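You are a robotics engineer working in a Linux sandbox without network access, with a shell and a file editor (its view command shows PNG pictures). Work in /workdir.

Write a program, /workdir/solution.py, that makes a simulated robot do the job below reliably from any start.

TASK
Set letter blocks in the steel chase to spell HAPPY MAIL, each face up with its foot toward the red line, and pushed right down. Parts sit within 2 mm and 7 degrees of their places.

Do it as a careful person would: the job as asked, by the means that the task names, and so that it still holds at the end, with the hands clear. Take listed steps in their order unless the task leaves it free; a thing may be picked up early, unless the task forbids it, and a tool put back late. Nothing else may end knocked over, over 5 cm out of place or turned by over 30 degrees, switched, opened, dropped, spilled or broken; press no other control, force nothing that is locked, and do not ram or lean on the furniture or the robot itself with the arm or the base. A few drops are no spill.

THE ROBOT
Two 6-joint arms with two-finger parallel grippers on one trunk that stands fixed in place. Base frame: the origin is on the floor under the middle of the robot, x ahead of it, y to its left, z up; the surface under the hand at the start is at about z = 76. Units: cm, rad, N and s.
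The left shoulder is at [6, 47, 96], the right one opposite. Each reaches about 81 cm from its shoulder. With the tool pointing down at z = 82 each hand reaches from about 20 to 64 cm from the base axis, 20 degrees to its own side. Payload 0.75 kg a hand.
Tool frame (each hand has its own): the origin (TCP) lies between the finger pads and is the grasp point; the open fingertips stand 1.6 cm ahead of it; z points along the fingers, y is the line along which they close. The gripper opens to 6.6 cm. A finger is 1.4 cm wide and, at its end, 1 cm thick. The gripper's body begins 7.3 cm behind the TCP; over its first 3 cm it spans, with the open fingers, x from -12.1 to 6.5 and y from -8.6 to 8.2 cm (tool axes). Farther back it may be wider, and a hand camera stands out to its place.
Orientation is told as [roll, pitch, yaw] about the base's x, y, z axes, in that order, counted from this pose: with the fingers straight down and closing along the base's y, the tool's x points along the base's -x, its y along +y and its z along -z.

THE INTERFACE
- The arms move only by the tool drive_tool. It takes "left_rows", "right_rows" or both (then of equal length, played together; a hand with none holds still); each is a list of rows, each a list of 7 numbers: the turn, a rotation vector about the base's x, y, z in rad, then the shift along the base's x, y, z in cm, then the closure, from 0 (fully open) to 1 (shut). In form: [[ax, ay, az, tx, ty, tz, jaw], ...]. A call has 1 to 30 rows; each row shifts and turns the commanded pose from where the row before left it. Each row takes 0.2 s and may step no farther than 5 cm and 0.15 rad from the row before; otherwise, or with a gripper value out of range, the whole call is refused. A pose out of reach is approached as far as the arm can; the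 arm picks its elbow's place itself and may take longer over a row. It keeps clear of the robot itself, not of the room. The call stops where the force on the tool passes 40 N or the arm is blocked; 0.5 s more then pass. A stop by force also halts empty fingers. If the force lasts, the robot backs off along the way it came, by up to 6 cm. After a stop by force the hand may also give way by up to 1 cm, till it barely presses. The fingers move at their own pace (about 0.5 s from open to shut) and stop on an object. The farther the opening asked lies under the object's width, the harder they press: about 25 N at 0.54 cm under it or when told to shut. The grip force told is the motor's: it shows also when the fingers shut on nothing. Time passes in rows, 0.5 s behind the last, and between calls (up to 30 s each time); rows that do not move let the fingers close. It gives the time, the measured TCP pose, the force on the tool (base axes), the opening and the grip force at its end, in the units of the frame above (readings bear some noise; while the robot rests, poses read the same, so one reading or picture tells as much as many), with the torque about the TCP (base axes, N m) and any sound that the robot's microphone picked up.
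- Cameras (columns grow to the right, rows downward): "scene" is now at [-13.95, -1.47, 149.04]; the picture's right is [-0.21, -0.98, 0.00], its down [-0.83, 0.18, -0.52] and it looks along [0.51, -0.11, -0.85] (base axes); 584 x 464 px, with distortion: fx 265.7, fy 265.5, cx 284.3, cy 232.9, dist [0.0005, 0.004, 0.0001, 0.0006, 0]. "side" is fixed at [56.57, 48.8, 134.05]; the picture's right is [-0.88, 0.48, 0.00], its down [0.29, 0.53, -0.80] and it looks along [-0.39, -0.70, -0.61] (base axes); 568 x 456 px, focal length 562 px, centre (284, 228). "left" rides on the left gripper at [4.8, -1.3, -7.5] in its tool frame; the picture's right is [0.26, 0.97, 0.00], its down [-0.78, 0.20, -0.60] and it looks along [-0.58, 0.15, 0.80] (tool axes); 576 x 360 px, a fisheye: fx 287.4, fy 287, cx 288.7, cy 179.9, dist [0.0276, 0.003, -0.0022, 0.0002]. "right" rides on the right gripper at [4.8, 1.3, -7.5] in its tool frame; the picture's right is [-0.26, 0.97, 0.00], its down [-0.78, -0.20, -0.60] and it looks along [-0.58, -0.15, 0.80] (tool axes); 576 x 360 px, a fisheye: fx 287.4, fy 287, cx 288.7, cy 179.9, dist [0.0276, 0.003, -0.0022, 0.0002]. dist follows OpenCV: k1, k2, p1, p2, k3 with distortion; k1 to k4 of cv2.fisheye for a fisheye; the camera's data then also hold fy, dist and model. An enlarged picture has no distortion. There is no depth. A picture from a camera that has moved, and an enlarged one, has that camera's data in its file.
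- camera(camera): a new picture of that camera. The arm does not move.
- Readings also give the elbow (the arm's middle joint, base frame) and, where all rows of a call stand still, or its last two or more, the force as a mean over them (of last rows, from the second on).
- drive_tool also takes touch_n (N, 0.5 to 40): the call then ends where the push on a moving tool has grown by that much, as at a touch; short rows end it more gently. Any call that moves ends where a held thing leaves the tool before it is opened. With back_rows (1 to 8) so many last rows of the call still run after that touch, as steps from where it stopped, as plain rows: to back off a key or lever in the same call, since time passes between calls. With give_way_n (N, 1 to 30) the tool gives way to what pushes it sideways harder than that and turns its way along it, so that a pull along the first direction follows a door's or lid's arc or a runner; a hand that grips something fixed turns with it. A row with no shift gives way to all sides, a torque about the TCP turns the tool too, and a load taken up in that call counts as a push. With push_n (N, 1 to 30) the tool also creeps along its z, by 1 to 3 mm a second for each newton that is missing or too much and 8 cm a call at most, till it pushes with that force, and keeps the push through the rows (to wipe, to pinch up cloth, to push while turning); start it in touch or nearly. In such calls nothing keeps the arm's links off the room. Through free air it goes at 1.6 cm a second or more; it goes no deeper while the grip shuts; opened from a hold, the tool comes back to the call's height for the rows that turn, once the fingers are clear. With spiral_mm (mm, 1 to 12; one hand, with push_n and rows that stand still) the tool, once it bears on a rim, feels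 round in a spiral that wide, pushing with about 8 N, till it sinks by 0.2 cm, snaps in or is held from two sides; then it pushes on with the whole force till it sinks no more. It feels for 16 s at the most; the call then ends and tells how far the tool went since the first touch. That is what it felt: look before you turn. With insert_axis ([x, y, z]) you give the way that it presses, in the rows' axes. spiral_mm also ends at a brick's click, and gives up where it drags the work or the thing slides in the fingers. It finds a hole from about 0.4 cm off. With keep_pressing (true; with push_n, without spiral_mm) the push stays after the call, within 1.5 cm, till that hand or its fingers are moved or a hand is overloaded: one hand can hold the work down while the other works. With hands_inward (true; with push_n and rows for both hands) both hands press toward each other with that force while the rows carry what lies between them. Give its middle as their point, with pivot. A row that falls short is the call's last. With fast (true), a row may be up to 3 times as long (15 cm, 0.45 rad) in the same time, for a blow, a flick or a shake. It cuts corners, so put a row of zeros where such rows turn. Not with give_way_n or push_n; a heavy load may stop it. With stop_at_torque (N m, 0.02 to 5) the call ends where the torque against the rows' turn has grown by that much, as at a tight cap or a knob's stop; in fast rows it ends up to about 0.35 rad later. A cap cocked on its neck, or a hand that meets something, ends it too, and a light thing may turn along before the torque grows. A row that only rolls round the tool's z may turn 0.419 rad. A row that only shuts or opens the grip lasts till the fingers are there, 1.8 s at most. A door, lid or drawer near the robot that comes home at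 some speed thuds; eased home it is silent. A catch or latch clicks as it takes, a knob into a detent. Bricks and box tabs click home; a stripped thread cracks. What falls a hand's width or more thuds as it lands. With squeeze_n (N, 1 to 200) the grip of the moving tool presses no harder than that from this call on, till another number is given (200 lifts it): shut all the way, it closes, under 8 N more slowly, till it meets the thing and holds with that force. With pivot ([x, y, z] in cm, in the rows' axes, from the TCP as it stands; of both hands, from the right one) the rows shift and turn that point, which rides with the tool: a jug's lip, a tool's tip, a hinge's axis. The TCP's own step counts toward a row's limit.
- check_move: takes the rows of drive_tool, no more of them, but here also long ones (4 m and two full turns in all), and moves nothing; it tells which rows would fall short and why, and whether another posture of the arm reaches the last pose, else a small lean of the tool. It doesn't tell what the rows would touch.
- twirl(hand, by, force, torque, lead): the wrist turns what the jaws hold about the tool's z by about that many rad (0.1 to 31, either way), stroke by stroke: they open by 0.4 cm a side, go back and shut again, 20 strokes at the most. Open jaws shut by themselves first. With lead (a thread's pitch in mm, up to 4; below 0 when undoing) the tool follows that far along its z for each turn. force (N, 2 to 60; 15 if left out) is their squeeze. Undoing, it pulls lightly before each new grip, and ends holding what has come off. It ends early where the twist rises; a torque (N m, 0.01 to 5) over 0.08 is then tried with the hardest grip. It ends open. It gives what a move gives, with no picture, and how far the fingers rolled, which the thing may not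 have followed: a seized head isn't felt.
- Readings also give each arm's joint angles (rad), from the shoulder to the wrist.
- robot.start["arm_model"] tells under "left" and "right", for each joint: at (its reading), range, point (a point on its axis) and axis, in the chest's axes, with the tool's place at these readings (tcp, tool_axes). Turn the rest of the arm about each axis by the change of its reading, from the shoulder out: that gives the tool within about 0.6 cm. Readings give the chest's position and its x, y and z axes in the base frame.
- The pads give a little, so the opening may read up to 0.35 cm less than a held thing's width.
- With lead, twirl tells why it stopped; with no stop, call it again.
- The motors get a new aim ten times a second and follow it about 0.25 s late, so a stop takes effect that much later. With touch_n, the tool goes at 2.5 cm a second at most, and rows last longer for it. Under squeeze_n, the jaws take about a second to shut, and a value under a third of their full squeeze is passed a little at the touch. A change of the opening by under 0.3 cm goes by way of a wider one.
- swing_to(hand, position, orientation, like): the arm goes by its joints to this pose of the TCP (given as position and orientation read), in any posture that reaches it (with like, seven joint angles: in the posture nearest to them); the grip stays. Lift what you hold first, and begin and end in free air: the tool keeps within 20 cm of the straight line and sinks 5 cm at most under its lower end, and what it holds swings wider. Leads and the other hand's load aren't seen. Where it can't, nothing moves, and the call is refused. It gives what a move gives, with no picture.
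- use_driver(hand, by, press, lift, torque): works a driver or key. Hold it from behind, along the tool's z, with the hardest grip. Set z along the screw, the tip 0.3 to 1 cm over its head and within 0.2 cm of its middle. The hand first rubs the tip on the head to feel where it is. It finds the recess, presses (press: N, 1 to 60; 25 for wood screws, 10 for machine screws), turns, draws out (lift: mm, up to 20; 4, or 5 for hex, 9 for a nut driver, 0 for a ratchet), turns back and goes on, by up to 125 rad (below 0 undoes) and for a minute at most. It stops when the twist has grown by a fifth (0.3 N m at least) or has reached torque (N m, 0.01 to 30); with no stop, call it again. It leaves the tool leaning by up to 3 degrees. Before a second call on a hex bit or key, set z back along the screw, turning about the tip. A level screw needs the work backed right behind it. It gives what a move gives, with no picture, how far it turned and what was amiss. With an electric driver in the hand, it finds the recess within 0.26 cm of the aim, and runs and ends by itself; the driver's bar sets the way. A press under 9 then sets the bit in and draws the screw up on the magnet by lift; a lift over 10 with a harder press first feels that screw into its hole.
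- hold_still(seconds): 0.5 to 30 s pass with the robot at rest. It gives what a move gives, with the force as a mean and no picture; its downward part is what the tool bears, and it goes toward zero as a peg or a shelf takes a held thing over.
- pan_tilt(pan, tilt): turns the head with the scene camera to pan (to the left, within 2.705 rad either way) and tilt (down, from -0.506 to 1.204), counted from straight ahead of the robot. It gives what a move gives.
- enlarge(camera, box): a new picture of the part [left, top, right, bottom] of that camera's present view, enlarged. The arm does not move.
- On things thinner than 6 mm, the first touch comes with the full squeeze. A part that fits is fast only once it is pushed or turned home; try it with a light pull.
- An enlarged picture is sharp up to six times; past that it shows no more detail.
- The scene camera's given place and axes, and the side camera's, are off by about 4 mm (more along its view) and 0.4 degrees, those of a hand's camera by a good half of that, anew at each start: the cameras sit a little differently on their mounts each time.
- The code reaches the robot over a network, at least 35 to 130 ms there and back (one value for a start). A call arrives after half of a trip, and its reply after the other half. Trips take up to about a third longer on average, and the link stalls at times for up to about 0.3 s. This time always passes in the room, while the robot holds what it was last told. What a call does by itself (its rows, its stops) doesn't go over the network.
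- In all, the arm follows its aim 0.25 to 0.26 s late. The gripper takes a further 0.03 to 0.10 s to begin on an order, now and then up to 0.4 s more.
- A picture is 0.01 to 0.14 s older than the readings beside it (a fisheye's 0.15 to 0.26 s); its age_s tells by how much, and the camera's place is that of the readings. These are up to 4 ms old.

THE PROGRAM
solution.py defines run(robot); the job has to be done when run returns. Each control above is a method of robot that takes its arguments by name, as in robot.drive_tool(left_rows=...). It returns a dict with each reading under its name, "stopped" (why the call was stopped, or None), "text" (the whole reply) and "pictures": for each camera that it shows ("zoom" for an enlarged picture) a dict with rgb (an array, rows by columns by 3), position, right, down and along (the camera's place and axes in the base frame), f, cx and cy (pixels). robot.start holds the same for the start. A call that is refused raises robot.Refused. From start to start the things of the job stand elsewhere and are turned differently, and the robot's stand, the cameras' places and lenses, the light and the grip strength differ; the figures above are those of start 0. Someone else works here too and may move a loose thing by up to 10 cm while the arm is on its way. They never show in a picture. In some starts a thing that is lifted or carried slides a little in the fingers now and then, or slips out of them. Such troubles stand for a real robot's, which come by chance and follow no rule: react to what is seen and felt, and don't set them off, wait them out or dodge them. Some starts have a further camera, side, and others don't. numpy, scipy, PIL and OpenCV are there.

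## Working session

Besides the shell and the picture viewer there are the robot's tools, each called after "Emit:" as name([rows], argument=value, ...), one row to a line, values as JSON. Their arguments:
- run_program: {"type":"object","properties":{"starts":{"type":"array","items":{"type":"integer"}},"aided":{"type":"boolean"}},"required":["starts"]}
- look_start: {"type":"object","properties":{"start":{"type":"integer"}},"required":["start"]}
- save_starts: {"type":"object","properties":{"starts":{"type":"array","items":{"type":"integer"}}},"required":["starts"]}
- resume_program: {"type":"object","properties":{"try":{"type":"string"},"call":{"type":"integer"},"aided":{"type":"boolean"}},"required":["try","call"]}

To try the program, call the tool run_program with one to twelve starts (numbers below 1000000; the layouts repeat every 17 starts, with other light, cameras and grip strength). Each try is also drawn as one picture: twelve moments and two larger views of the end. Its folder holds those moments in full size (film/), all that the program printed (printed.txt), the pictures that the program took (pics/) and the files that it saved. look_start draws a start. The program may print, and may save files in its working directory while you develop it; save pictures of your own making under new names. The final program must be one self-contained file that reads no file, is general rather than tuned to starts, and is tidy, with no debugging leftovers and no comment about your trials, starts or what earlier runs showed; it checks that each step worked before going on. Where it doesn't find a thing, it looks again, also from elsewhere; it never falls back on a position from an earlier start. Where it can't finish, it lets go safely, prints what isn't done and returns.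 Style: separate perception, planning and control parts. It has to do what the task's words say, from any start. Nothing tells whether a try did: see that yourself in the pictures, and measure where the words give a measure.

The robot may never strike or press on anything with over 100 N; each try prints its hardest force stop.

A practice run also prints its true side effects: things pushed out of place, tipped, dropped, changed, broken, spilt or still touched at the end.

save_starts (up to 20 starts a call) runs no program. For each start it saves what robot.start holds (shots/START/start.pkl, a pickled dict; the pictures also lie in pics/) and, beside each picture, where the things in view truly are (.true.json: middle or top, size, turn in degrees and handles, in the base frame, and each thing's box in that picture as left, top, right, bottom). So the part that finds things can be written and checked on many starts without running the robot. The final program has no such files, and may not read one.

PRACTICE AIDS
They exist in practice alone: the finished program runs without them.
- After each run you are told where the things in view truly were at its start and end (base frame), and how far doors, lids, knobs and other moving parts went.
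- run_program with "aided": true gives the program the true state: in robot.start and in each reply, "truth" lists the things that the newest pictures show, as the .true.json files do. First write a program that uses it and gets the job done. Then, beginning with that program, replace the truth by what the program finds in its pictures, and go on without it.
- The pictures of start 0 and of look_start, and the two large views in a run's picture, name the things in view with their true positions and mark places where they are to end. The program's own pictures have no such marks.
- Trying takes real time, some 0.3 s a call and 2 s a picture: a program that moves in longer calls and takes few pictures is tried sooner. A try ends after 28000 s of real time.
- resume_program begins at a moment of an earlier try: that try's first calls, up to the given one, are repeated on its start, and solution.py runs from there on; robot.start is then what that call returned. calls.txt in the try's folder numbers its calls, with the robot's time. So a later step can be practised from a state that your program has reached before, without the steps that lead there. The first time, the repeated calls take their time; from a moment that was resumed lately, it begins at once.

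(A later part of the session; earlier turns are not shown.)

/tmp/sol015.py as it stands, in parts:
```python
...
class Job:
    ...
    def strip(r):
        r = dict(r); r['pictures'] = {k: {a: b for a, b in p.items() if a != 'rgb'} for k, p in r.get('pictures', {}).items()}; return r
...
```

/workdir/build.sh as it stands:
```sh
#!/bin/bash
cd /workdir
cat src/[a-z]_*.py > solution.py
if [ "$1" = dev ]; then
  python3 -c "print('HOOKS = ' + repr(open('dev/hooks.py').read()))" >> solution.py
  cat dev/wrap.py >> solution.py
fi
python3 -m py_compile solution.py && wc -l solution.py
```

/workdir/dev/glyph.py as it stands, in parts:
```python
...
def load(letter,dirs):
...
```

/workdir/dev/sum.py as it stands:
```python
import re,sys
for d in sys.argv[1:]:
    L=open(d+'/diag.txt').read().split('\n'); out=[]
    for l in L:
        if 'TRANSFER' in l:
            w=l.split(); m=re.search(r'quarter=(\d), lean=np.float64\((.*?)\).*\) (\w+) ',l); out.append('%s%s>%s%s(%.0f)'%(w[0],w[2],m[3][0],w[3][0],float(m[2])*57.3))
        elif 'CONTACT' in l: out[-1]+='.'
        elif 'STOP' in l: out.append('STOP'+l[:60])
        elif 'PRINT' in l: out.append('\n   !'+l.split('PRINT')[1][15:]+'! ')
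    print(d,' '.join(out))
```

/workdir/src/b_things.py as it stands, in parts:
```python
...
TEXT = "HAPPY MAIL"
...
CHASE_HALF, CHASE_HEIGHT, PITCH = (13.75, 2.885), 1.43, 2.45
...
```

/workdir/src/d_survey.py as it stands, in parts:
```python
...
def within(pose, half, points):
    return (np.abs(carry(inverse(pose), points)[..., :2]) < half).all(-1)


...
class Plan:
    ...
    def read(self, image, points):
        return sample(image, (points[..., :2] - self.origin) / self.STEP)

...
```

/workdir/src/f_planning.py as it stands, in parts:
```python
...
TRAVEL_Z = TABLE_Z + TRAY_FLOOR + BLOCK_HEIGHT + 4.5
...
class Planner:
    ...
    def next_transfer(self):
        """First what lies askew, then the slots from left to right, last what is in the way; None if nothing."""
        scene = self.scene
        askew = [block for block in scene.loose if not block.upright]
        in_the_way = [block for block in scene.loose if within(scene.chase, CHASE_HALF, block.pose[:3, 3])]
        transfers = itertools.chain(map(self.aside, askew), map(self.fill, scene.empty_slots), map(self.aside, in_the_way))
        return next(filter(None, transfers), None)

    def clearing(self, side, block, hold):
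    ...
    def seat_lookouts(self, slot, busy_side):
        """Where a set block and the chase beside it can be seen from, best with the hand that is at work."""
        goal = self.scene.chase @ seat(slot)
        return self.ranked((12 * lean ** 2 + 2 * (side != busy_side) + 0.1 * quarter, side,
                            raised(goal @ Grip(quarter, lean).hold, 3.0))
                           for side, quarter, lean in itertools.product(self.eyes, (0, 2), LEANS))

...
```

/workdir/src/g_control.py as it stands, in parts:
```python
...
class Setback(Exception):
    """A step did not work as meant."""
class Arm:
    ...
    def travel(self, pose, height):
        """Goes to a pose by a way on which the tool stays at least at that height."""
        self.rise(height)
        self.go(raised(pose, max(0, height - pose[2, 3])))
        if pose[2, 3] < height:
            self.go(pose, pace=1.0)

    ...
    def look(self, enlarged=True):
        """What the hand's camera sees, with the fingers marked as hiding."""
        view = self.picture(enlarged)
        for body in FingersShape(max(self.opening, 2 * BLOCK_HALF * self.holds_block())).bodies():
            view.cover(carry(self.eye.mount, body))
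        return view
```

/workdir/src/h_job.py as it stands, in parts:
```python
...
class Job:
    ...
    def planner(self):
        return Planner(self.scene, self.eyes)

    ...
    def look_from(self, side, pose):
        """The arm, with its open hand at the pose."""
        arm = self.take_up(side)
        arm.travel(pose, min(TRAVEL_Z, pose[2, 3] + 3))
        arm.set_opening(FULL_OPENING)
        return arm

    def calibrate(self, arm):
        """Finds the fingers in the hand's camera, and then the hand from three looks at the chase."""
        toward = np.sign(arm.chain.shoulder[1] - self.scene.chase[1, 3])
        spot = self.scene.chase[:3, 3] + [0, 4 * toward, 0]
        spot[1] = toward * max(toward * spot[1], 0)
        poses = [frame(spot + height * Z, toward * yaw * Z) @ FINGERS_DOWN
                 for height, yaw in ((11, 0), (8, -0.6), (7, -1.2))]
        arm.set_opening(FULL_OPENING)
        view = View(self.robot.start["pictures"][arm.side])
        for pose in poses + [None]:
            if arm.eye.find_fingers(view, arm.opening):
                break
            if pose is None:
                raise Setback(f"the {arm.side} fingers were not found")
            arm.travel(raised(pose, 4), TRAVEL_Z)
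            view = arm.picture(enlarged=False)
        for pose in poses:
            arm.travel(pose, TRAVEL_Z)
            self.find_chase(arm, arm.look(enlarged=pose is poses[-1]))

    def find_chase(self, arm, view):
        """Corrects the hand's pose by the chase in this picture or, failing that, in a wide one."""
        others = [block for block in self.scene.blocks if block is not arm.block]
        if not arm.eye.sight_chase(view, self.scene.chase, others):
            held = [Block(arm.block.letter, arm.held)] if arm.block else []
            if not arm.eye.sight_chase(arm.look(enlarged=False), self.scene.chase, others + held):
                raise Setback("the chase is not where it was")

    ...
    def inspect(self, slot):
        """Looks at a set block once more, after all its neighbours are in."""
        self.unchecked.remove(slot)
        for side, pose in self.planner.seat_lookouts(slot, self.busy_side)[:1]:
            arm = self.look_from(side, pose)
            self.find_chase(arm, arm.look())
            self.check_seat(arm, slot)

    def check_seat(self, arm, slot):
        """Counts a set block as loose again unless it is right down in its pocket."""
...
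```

```bash
cd /workdir && python3 - <<'EOF'
def sub(f,a,b):
    s=open(f).read(); assert s.count(a)==1,(f,a,s.count(a)); open(f,'w').write(s.replace(a,b))
H='src/h_job.py'
sub(H,"arm.travel(pose, min(TRAVEL_Z, pose[2, 3] + 3))","arm.travel(pose, TRAVEL_Z)")
sub(H,'''        self.unchecked.remove(slot)
        for side, pose in self.planner.seat_lookouts(slot, self.busy_side)[:1]:
            arm = self.look_from(side, pose)
            self.find_chase(arm, arm.look())
            self.check_seat(arm, slot)
''','''        lookouts = self.planner.seat_lookouts(slot, self.busy_side)
        if not lookouts:
            raise Setback(f"no hand gets over {TEXT[slot]}")
        arm = self.look_from(*lookouts[0])
        self.find_chase(arm, arm.look())
        self.unchecked.remove(slot)
        self.check_seat(arm, slot)
''')
F='src/f_planning.py'
sub(F,'''        """First what lies askew, then the slots from left to right, last what is in the way; None if nothing."""
        scene = self.scene
        askew = [block for block in scene.loose if not block.upright]
        in_the_way = [block for block in scene.loose if within(scene.chase, CHASE_HALF, block.pose[:3, 3])]
        transfers = itertools.chain(map(self.aside, askew), map(self.fill, scene.empty_slots), map(self.aside, in_the_way))
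        return next(filter(None, transfers), None)
''','''        """First what lies askew, then the slots from left to right, last what is in the way; None if nothing."""
        scene = self.scene
        on_chase = [block for block in scene.loose if within(scene.chase, CHASE_HALF, block.pose[:3, 3])]
        askew = [block for block in scene.loose if not block.upright or (block in on_chase and not block.foot_known)]
        steps = map(self.aside, askew), map(self.fill, scene.empty_slots), map(self.aside, on_chase)
        return next(filter(None, itertools.chain(*steps)), None)
''')
s=open('dev/sum.py').read()
s=s.replace("        elif 'CONTACT'","        elif 'ASIDE' in l: out.append('ASIDE')\n        elif 'INSPECT 9' in l: out.append(l.split()[0]+'INSP')\n        elif 'Traceback' in l: out.append('CRASH')\n        elif 'CONTACT'").replace("[1][15:]","[1].replace('Looking again:','').strip()")
open('dev/sum.py','w').write(s)
EOF
./build.sh dev
```

```text
1614 solution.py
```

Emit:
run_program(starts=[134,136,137,141,144,152])

```text
start 134: the program ran to its end; ended at 627 s after 396 calls; force stops 0; side effects: none; picture: runs/016_start134/film.png
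truly, at the start (base frame, cm): letter h block middle [42.9, -10.8, 77.6], turned 78.0 degrees; letter a block middle [38.9, -19.9, 77.6], turned 174.0 degrees; letter p block middle [36.6, -2.2, 77.6], turned -85.0 degrees; letter p block middle [44.3, -19.9, 77.6], turned 99.0 degrees; letter y block middle [38.9, -9.0, 77.6], turned -101.0 degrees; letter m block middle [30.4, -28.8, 77.2], turned -102.0 degrees; letter a block middle [46.6, 7.7, 77.6], turned -111.0 degrees; letter i block middle [45.2, 2.2, 77.6], turned 19.0 degrees; letter l block middle [37.3, 8.8, 77.6], turned 33.0 degrees; letter o block middle [38.9, 1.8, 77.6], turned -95.0 degrees; letter s block middle [44.3, -3.7, 77.6], turned -101.0 degrees; steel chase middle [29.2, -9.0, 76.7], turned -90.0 degrees; type tray middle [41.6, -9.0, 76.5], turned -90.0 degrees; letter e block middle [38.9, -14.2, 77.6], turned -78.0 degrees; gift tag middle [55.0, 8.0, 76.0], turned 12.0 degrees; gift tag middle [54.0, 0.0, 76.0], turned -5.0 degrees
truly, at the end (base frame, cm): letter h block middle [29.8, 2.1, 77.7], turned -90.0 degrees; letter a block middle [29.8, -15.1, 77.7], turned -90.0 degrees; letter p block middle [29.8, -5.3, 77.7], turned -90.0 degrees; letter p block middle [29.8, -2.8, 77.7], turned -90.0 degrees; letter y block middle [29.8, -7.7, 77.7], turned -90.0 degrees; letter m block middle [29.8, -12.7, 77.7], turned -90.0 degrees; letter a block middle [29.8, -0.4, 77.7], turned -90.0 degrees; letter i block middle [29.8, -17.5, 77.7], turned -90.0 degrees; letter l block middle [29.8, -20.0, 77.7], turned -90.0 degrees; letter t block middle [44.3, -25.1, 77.6], turned -81.0 degrees; black card strip middle [57.3, -37.5, 76.0]; patterned paper strip middle [59.9, -45.2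, 76.1]; letter e block middle [38.9, -14.2, 77.6], turned -78.0 degrees; card scrap middle [54.5, -23.5, 76.0], turned -76.0 degrees; letter r block middle [44.3, -14.6, 77.6], turned -100.0 degrees; steel chase middle [29.2, -9.0, 76.7], turned -90.0 degrees
HAPPY MAIL is set.

start 136: the program ran to its end; ended at 703 s after 461 calls; force stops 0; side effects: none; picture: runs/016_start136/film.png
truly, at the start (base frame, cm): letter h block middle [44.0, -6.0, 77.6], turned -94.0 degrees; letter a block middle [39.0, -17.0, 77.6], turned 175.0 degrees; letter p block middle [38.5, -0.6, 77.6], turned -1.0 degrees; letter p block middle [43.9, -15.4, 77.6], turned -89.0 degrees; letter y block middle [36.6, -6.6, 77.6], turned -162.0 degrees; letter m block middle [32.5, -35.7, 77.2], turned -93.0 degrees; letter a block middle [44.5, 11.0, 77.6], turned -151.0 degrees; letter i block middle [43.7, 4.8, 77.6], turned -88.0 degrees; letter l block middle [38.1, 9.9, 77.6], turned -81.0 degrees; letter t block middle [44.5, -22.1, 77.6], turned -79.0 degrees; letter e block middle [38.8, -11.4, 77.6], turned -76.0 degrees; letter r block middle [44.2, -11.5, 77.6], turned -99.0 degrees; letter o block middle [38.3, 4.6, 77.6], turned -93.0 degrees; steel chase middle [29.2, -9.0, 76.7], turned -90.0 degrees; type tray middle [41.3, -6.1, 76.5], turned -88.0 degrees; card scrap middle [54.5, -23.5, 76.0], turned -76.0 degrees
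truly, at the end (base frame, cm): letter h block middle [29.8, 2.0, 77.7], turned -90.0 degrees; letter a block middle [29.8, -15.1, 77.7], turned -90.0 degrees; letter p block middle [29.8, -2.8, 77.7], turned -90.0 degrees; letter p block middle [29.8, -5.3, 77.7], turned -90.0 degrees; letter y block middle [29.8, -7.7, 77.7], turned -90.0 degrees; letter m block middle [29.8, -12.7, 77.7], turned -90.0 degrees; letter a block middle [29.8, -0.5, 77.7], turned -90.0 degrees; letter i block middle [29.8, -17.5, 77.7], turned -90.0 degrees; letter l block middle [29.8, -20.0, 77.7], turned -90.0 degrees; letter t block middle [44.5, -22.1, 77.6], turned -79.0 degrees; black card strip middle [57.3, -37.5, 76.0]; patterned paper strip middle [59.8, -45.2, 76.1]; card scrap middle [54.5, -23.5, 76.0], turned -76.0 degrees; letter e block middle [38.8, -11.4, 77.6], turned -76.0 degrees; letter r block middle [44.2, -11.5, 77.6], turned -99.0 degrees; steel chase middle [29.2, -9.0, 76.7], turned -90.0 degrees
truly, parts that move: letter scale tare button slides from 0 (shut) to 2 (open) mm: -0 at the start, -0 to -0 on the way, -0 at the end
HAPPY MAIL is set.

start 137: the program ran to its end; ended at 754 s after 437 calls; force stops 0; side effects: none; picture: runs/016_start137/film.png
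truly, at the start (base frame, cm): letter h block middle [49.3, -4.0, 77.6], turned -95.0 degrees; letter a block middle [43.9, -14.9, 77.6], turned 174.0 degrees; letter p block middle [43.9, 1.6, 77.6], turned -3.0 degrees; letter p block middle [49.3, -14.9, 77.6], turned 99.0 degrees; letter y block middle [43.9, -4.0, 77.6], turned -101.0 degrees; letter m block middle [30.9, -21.4, 77.2], turned -29.0 degrees; letter a block middle [51.5, 14.7, 77.6], turned -72.0 degrees; letter i block middle [49.3, 6.8, 77.6], turned -90.0 degrees; letter l block middle [43.9, 12.1, 77.6], turned -83.0 degrees; steel chase middle [34.2, -4.0, 76.7], turned -90.0 degrees; letter e block middle [43.9, -9.2, 77.6], turned -78.0 degrees; letter o block middle [43.9, 6.8, 77.6], turned -95.0 degrees; letter r block middle [49.3, -9.6, 77.6], turned -100.0 degrees; letter t block middle [49.3, -20.1, 77.6], turned -81.0 degrees; type tray middle [46.6, -4.0, 76.5], turned -90.0 degrees; letter s block middle [49.3, 1.3, 77.6], turned -101.0 degrees
truly, at the end (base frame, cm): letter h block middle [34.8, 7.1, 77.7], turned -90.0 degrees; letter a block middle [34.8, -10.1, 77.7], turned -90.0 degrees; letter p block middle [34.8, 2.1, 77.7], turned -90.0 degrees; letter p block middle [34.8, -0.4, 77.7], turned -90.0 degrees; letter y block middle [34.8, -2.7, 77.7], turned -90.0 degrees; letter m block middle [34.8, -7.6, 77.7], turned -90.0 degrees; letter a block middle [34.8, 4.6, 77.7], turned -90.0 degrees; letter i block middle [34.8, -12.6, 77.7], turned -90.0 degrees; letter l block middle [34.8, -15.0, 77.7], turned -90.0 degrees; letter t block middle [49.3, -20.0, 77.6], turned -80.0 degrees; black card strip middle [62.3, -32.5, 76.0]; patterned paper strip middle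 [64.9, -40.2, 76.1]
Looking again: the fingers did not get down beside H
HAPPY MAIL is set.

start 141: the program ran to its end; ended at 660 s after 421 calls; force stops 0; side effects: none; picture: runs/016_start141/film.png
truly, at the start (base frame, cm): letter h block middle [48.1, 3.6, 77.6], turned -10.0 degrees; letter a block middle [43.7, -6.9, 77.6], turned 175.0 degrees; letter p block middle [43.4, 9.6, 77.6], turned -2.0 degrees; letter p block middle [49.1, -6.8, 77.6], turned 100.0 degrees; letter y block middle [43.5, 4.0, 77.6], turned -100.0 degrees; letter m block middle [42.4, -13.6, 77.6], turned 54.0 degrees; letter a block middle [47.5, 22.5, 77.6], turned -117.0 degrees; letter i block middle [48.6, 14.9, 77.6], turned -89.0 degrees; letter l block middle [43.1, 20.1, 77.6], turned -81.0 degrees; steel chase middle [34.2, 1.0, 76.7], turned -90.0 degrees; letter e block middle [43.6, -1.2, 77.6], turned -77.0 degrees; letter t block middle [49.2, -12.0, 77.6], turned -79.0 degrees; letter r block middle [49.0, -1.4, 77.6], turned -99.0 degrees; type tray middle [46.2, 4.0, 76.5], turned -89.0 degrees; letter o block middle [43.2, 14.8, 77.6], turned -94.0 degrees; letter s block middle [48.8, 9.4, 77.6], turned -99.0 degrees
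truly, at the end (base frame, cm): letter h block middle [34.8, 12.0, 77.7], turned -90.0 degrees; letter a block middle [34.8, -5.1, 77.7], turned -90.0 degrees; letter p block middle [34.8, 7.1, 77.7], turned -90.0 degrees; letter p block middle [34.8, 4.6, 77.7], turned -90.0 degrees; letter y block middle [34.8, 2.2, 77.7], turned -90.0 degrees; letter m block middle [34.8, -2.7, 77.7], turned -90.0 degrees; letter a block middle [34.8, 9.6, 77.7], turned -90.0 degrees; letter i block middle [34.8, -7.6, 77.7], turned -90.0 degrees; letter l block middle [34.8, -10.0, 77.7], turned -90.0 degrees; letter o block middle [43.2, 14.8, 77.6], turned -94.0 degrees; patterned paper strip middle [64.9, -35.2, 76.1]; black card strip middle [62.3, -27.5, 76.0]
HAPPY MAIL is set.

start 144: the program ran to its end; ended at 639 s after 429 calls; force stops 0; side effects: none; picture: runs/016_start144/film.png
truly, at the start (base frame, cm): letter h block middle [44.3, 1.0, 77.6], turned -95.0 degrees; letter a block middle [38.9, -9.9, 77.6], turned 174.0 degrees; letter p block middle [37.0, 6.6, 77.6], turned 82.0 degrees; letter p block middle [44.3, -9.9, 77.6], turned 99.0 degrees; letter y block middle [37.9, 2.0, 77.6], turned 78.0 degrees; letter m block middle [29.5, -27.8, 77.2], turned 106.0 degrees; letter a block middle [45.5, 15.0, 77.6], turned -106.0 degrees; letter i block middle [44.4, 10.2, 77.6], turned -27.0 degrees; letter l block middle [37.6, 18.5, 77.6], turned -126.0 degrees; letter e block middle [38.9, -4.2, 77.6], turned -78.0 degrees; letter r block middle [44.3, -4.6, 77.6], turned -100.0 degrees; letter t block middle [44.3, -15.1, 77.6], turned -81.0 degrees; steel chase middle [29.2, 1.0, 76.7], turned -90.0 degrees; type tray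 middle [41.6, 1.0, 76.5], turned -90.0 degrees; letter s block middle [44.3, 6.3, 77.6], turned -101.0 degrees; letter o block middle [38.9, 11.8, 77.6], turned -95.0 degrees
truly, at the end (base frame, cm): letter h block middle [29.8, 12.0, 77.7], turned -90.0 degrees; letter a block middle [29.8, -5.1, 77.7], turned -90.0 degrees; letter p block middle [29.8, 7.1, 77.7], turned -90.0 degrees; letter p block middle [29.8, 4.7, 77.7], turned -90.0 degrees; letter y block middle [29.8, 2.2, 77.7], turned -90.0 degrees; letter m block middle [29.8, -2.7, 77.7], turned -90.0 degrees; letter a block middle [29.8, 9.5, 77.7], turned -90.0 degrees; letter i block middle [29.8, -7.6, 77.7], turned -90.0 degrees; letter l block middle [29.8, -10.1, 77.7], turned -90.0 degrees; patterned paper strip middle [59.9, -35.2, 76.1]; black card strip middle [57.3, -27.5, 76.0]; letter t block middle [44.3, -15.1, 77.6], turned -81.0 degrees; letter o block middle [38.9, 11.8, 77.6], turned -95.0 degrees; gift tag middle [55.0, 18.0, 76.0], turned 12.0 degrees
H is not right down
HAPPY MAIL is set.

start 152: the program ran to its end; ended at 569 s after 397 calls; force stops 0; side effects: none; picture: runs/016_start152/film.png
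truly, at the start (base frame, cm): letter h block middle [46.6, -8.1, 77.6], turned -88.0 degrees; letter a block middle [36.7, -17.7, 77.6], turned -92.0 degrees; letter p block middle [38.9, -3.4, 77.6], turned -3.0 degrees; letter p block middle [42.0, -21.3, 77.6], turned 134.0 degrees; letter y block middle [37.1, -8.6, 77.6], turned -159.0 degrees; letter m block middle [26.1, -33.9, 77.2], turned 77.0 degrees; letter a block middle [46.5, 8.1, 77.6], turned -58.0 degrees; letter i block middle [44.3, 1.8, 77.6], turned -90.0 degrees; letter l block middle [36.9, 6.2, 77.6], turned -111.0 degrees; letter e block middle [38.9, -14.2, 77.6], turned -78.0 degrees; steel chase middle [29.2, -9.0, 76.7], turned -90.0 degrees; letter r block middle [44.3, -14.6, 77.6], turned -100.0 degrees; letter o block middle [38.9, 1.8, 77.6], turned -95.0 degrees; letter t block middle [44.3, -25.1, 77.6], turned -81.0 degrees; type tray middle [41.6, -9.0, 76.5], turned -90.0 degrees; letter s block middle [44.3, -3.7, 77.6], turned -101.0 degrees
truly, at the end (base frame, cm): letter h block middle [29.8, 2.1, 77.7], turned -90.0 degrees; letter a block middle [29.8, -15.1, 77.7], turned -90.0 degrees; letter p block middle [29.8, -2.8, 77.7], turned -90.0 degrees; letter p block middle [29.8, -5.3, 77.7], turned -90.0 degrees; letter y block middle [29.8, -7.7, 77.7], turned -90.0 degrees; letter m block middle [29.8, -12.6, 77.7], turned -90.0 degrees; letter a block middle [29.8, -0.4, 77.7], turned -90.0 degrees; letter i block middle [29.8, -17.6, 77.7], turned -90.0 degrees; letter l block middle [29.8, -20.0, 77.7], turned -90.0 degrees; letter t block middle [44.3, -25.1, 77.6], turned -81.0 degrees; black card strip middle [57.3, -37.5, 76.0]; patterned paper strip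 middle [59.9, -45.2, 76.1]; letter e block middle [38.9, -14.2, 77.6], turned -78.0 degrees; card scrap middle [54.5, -23.5, 76.0], turned -76.0 degrees; letter r block middle [44.3, -14.6, 77.6], turned -100.0 degrees; steel chase middle [29.2, -9.0, 76.7], turned -90.0 degrees
HAPPY MAIL is set.
```

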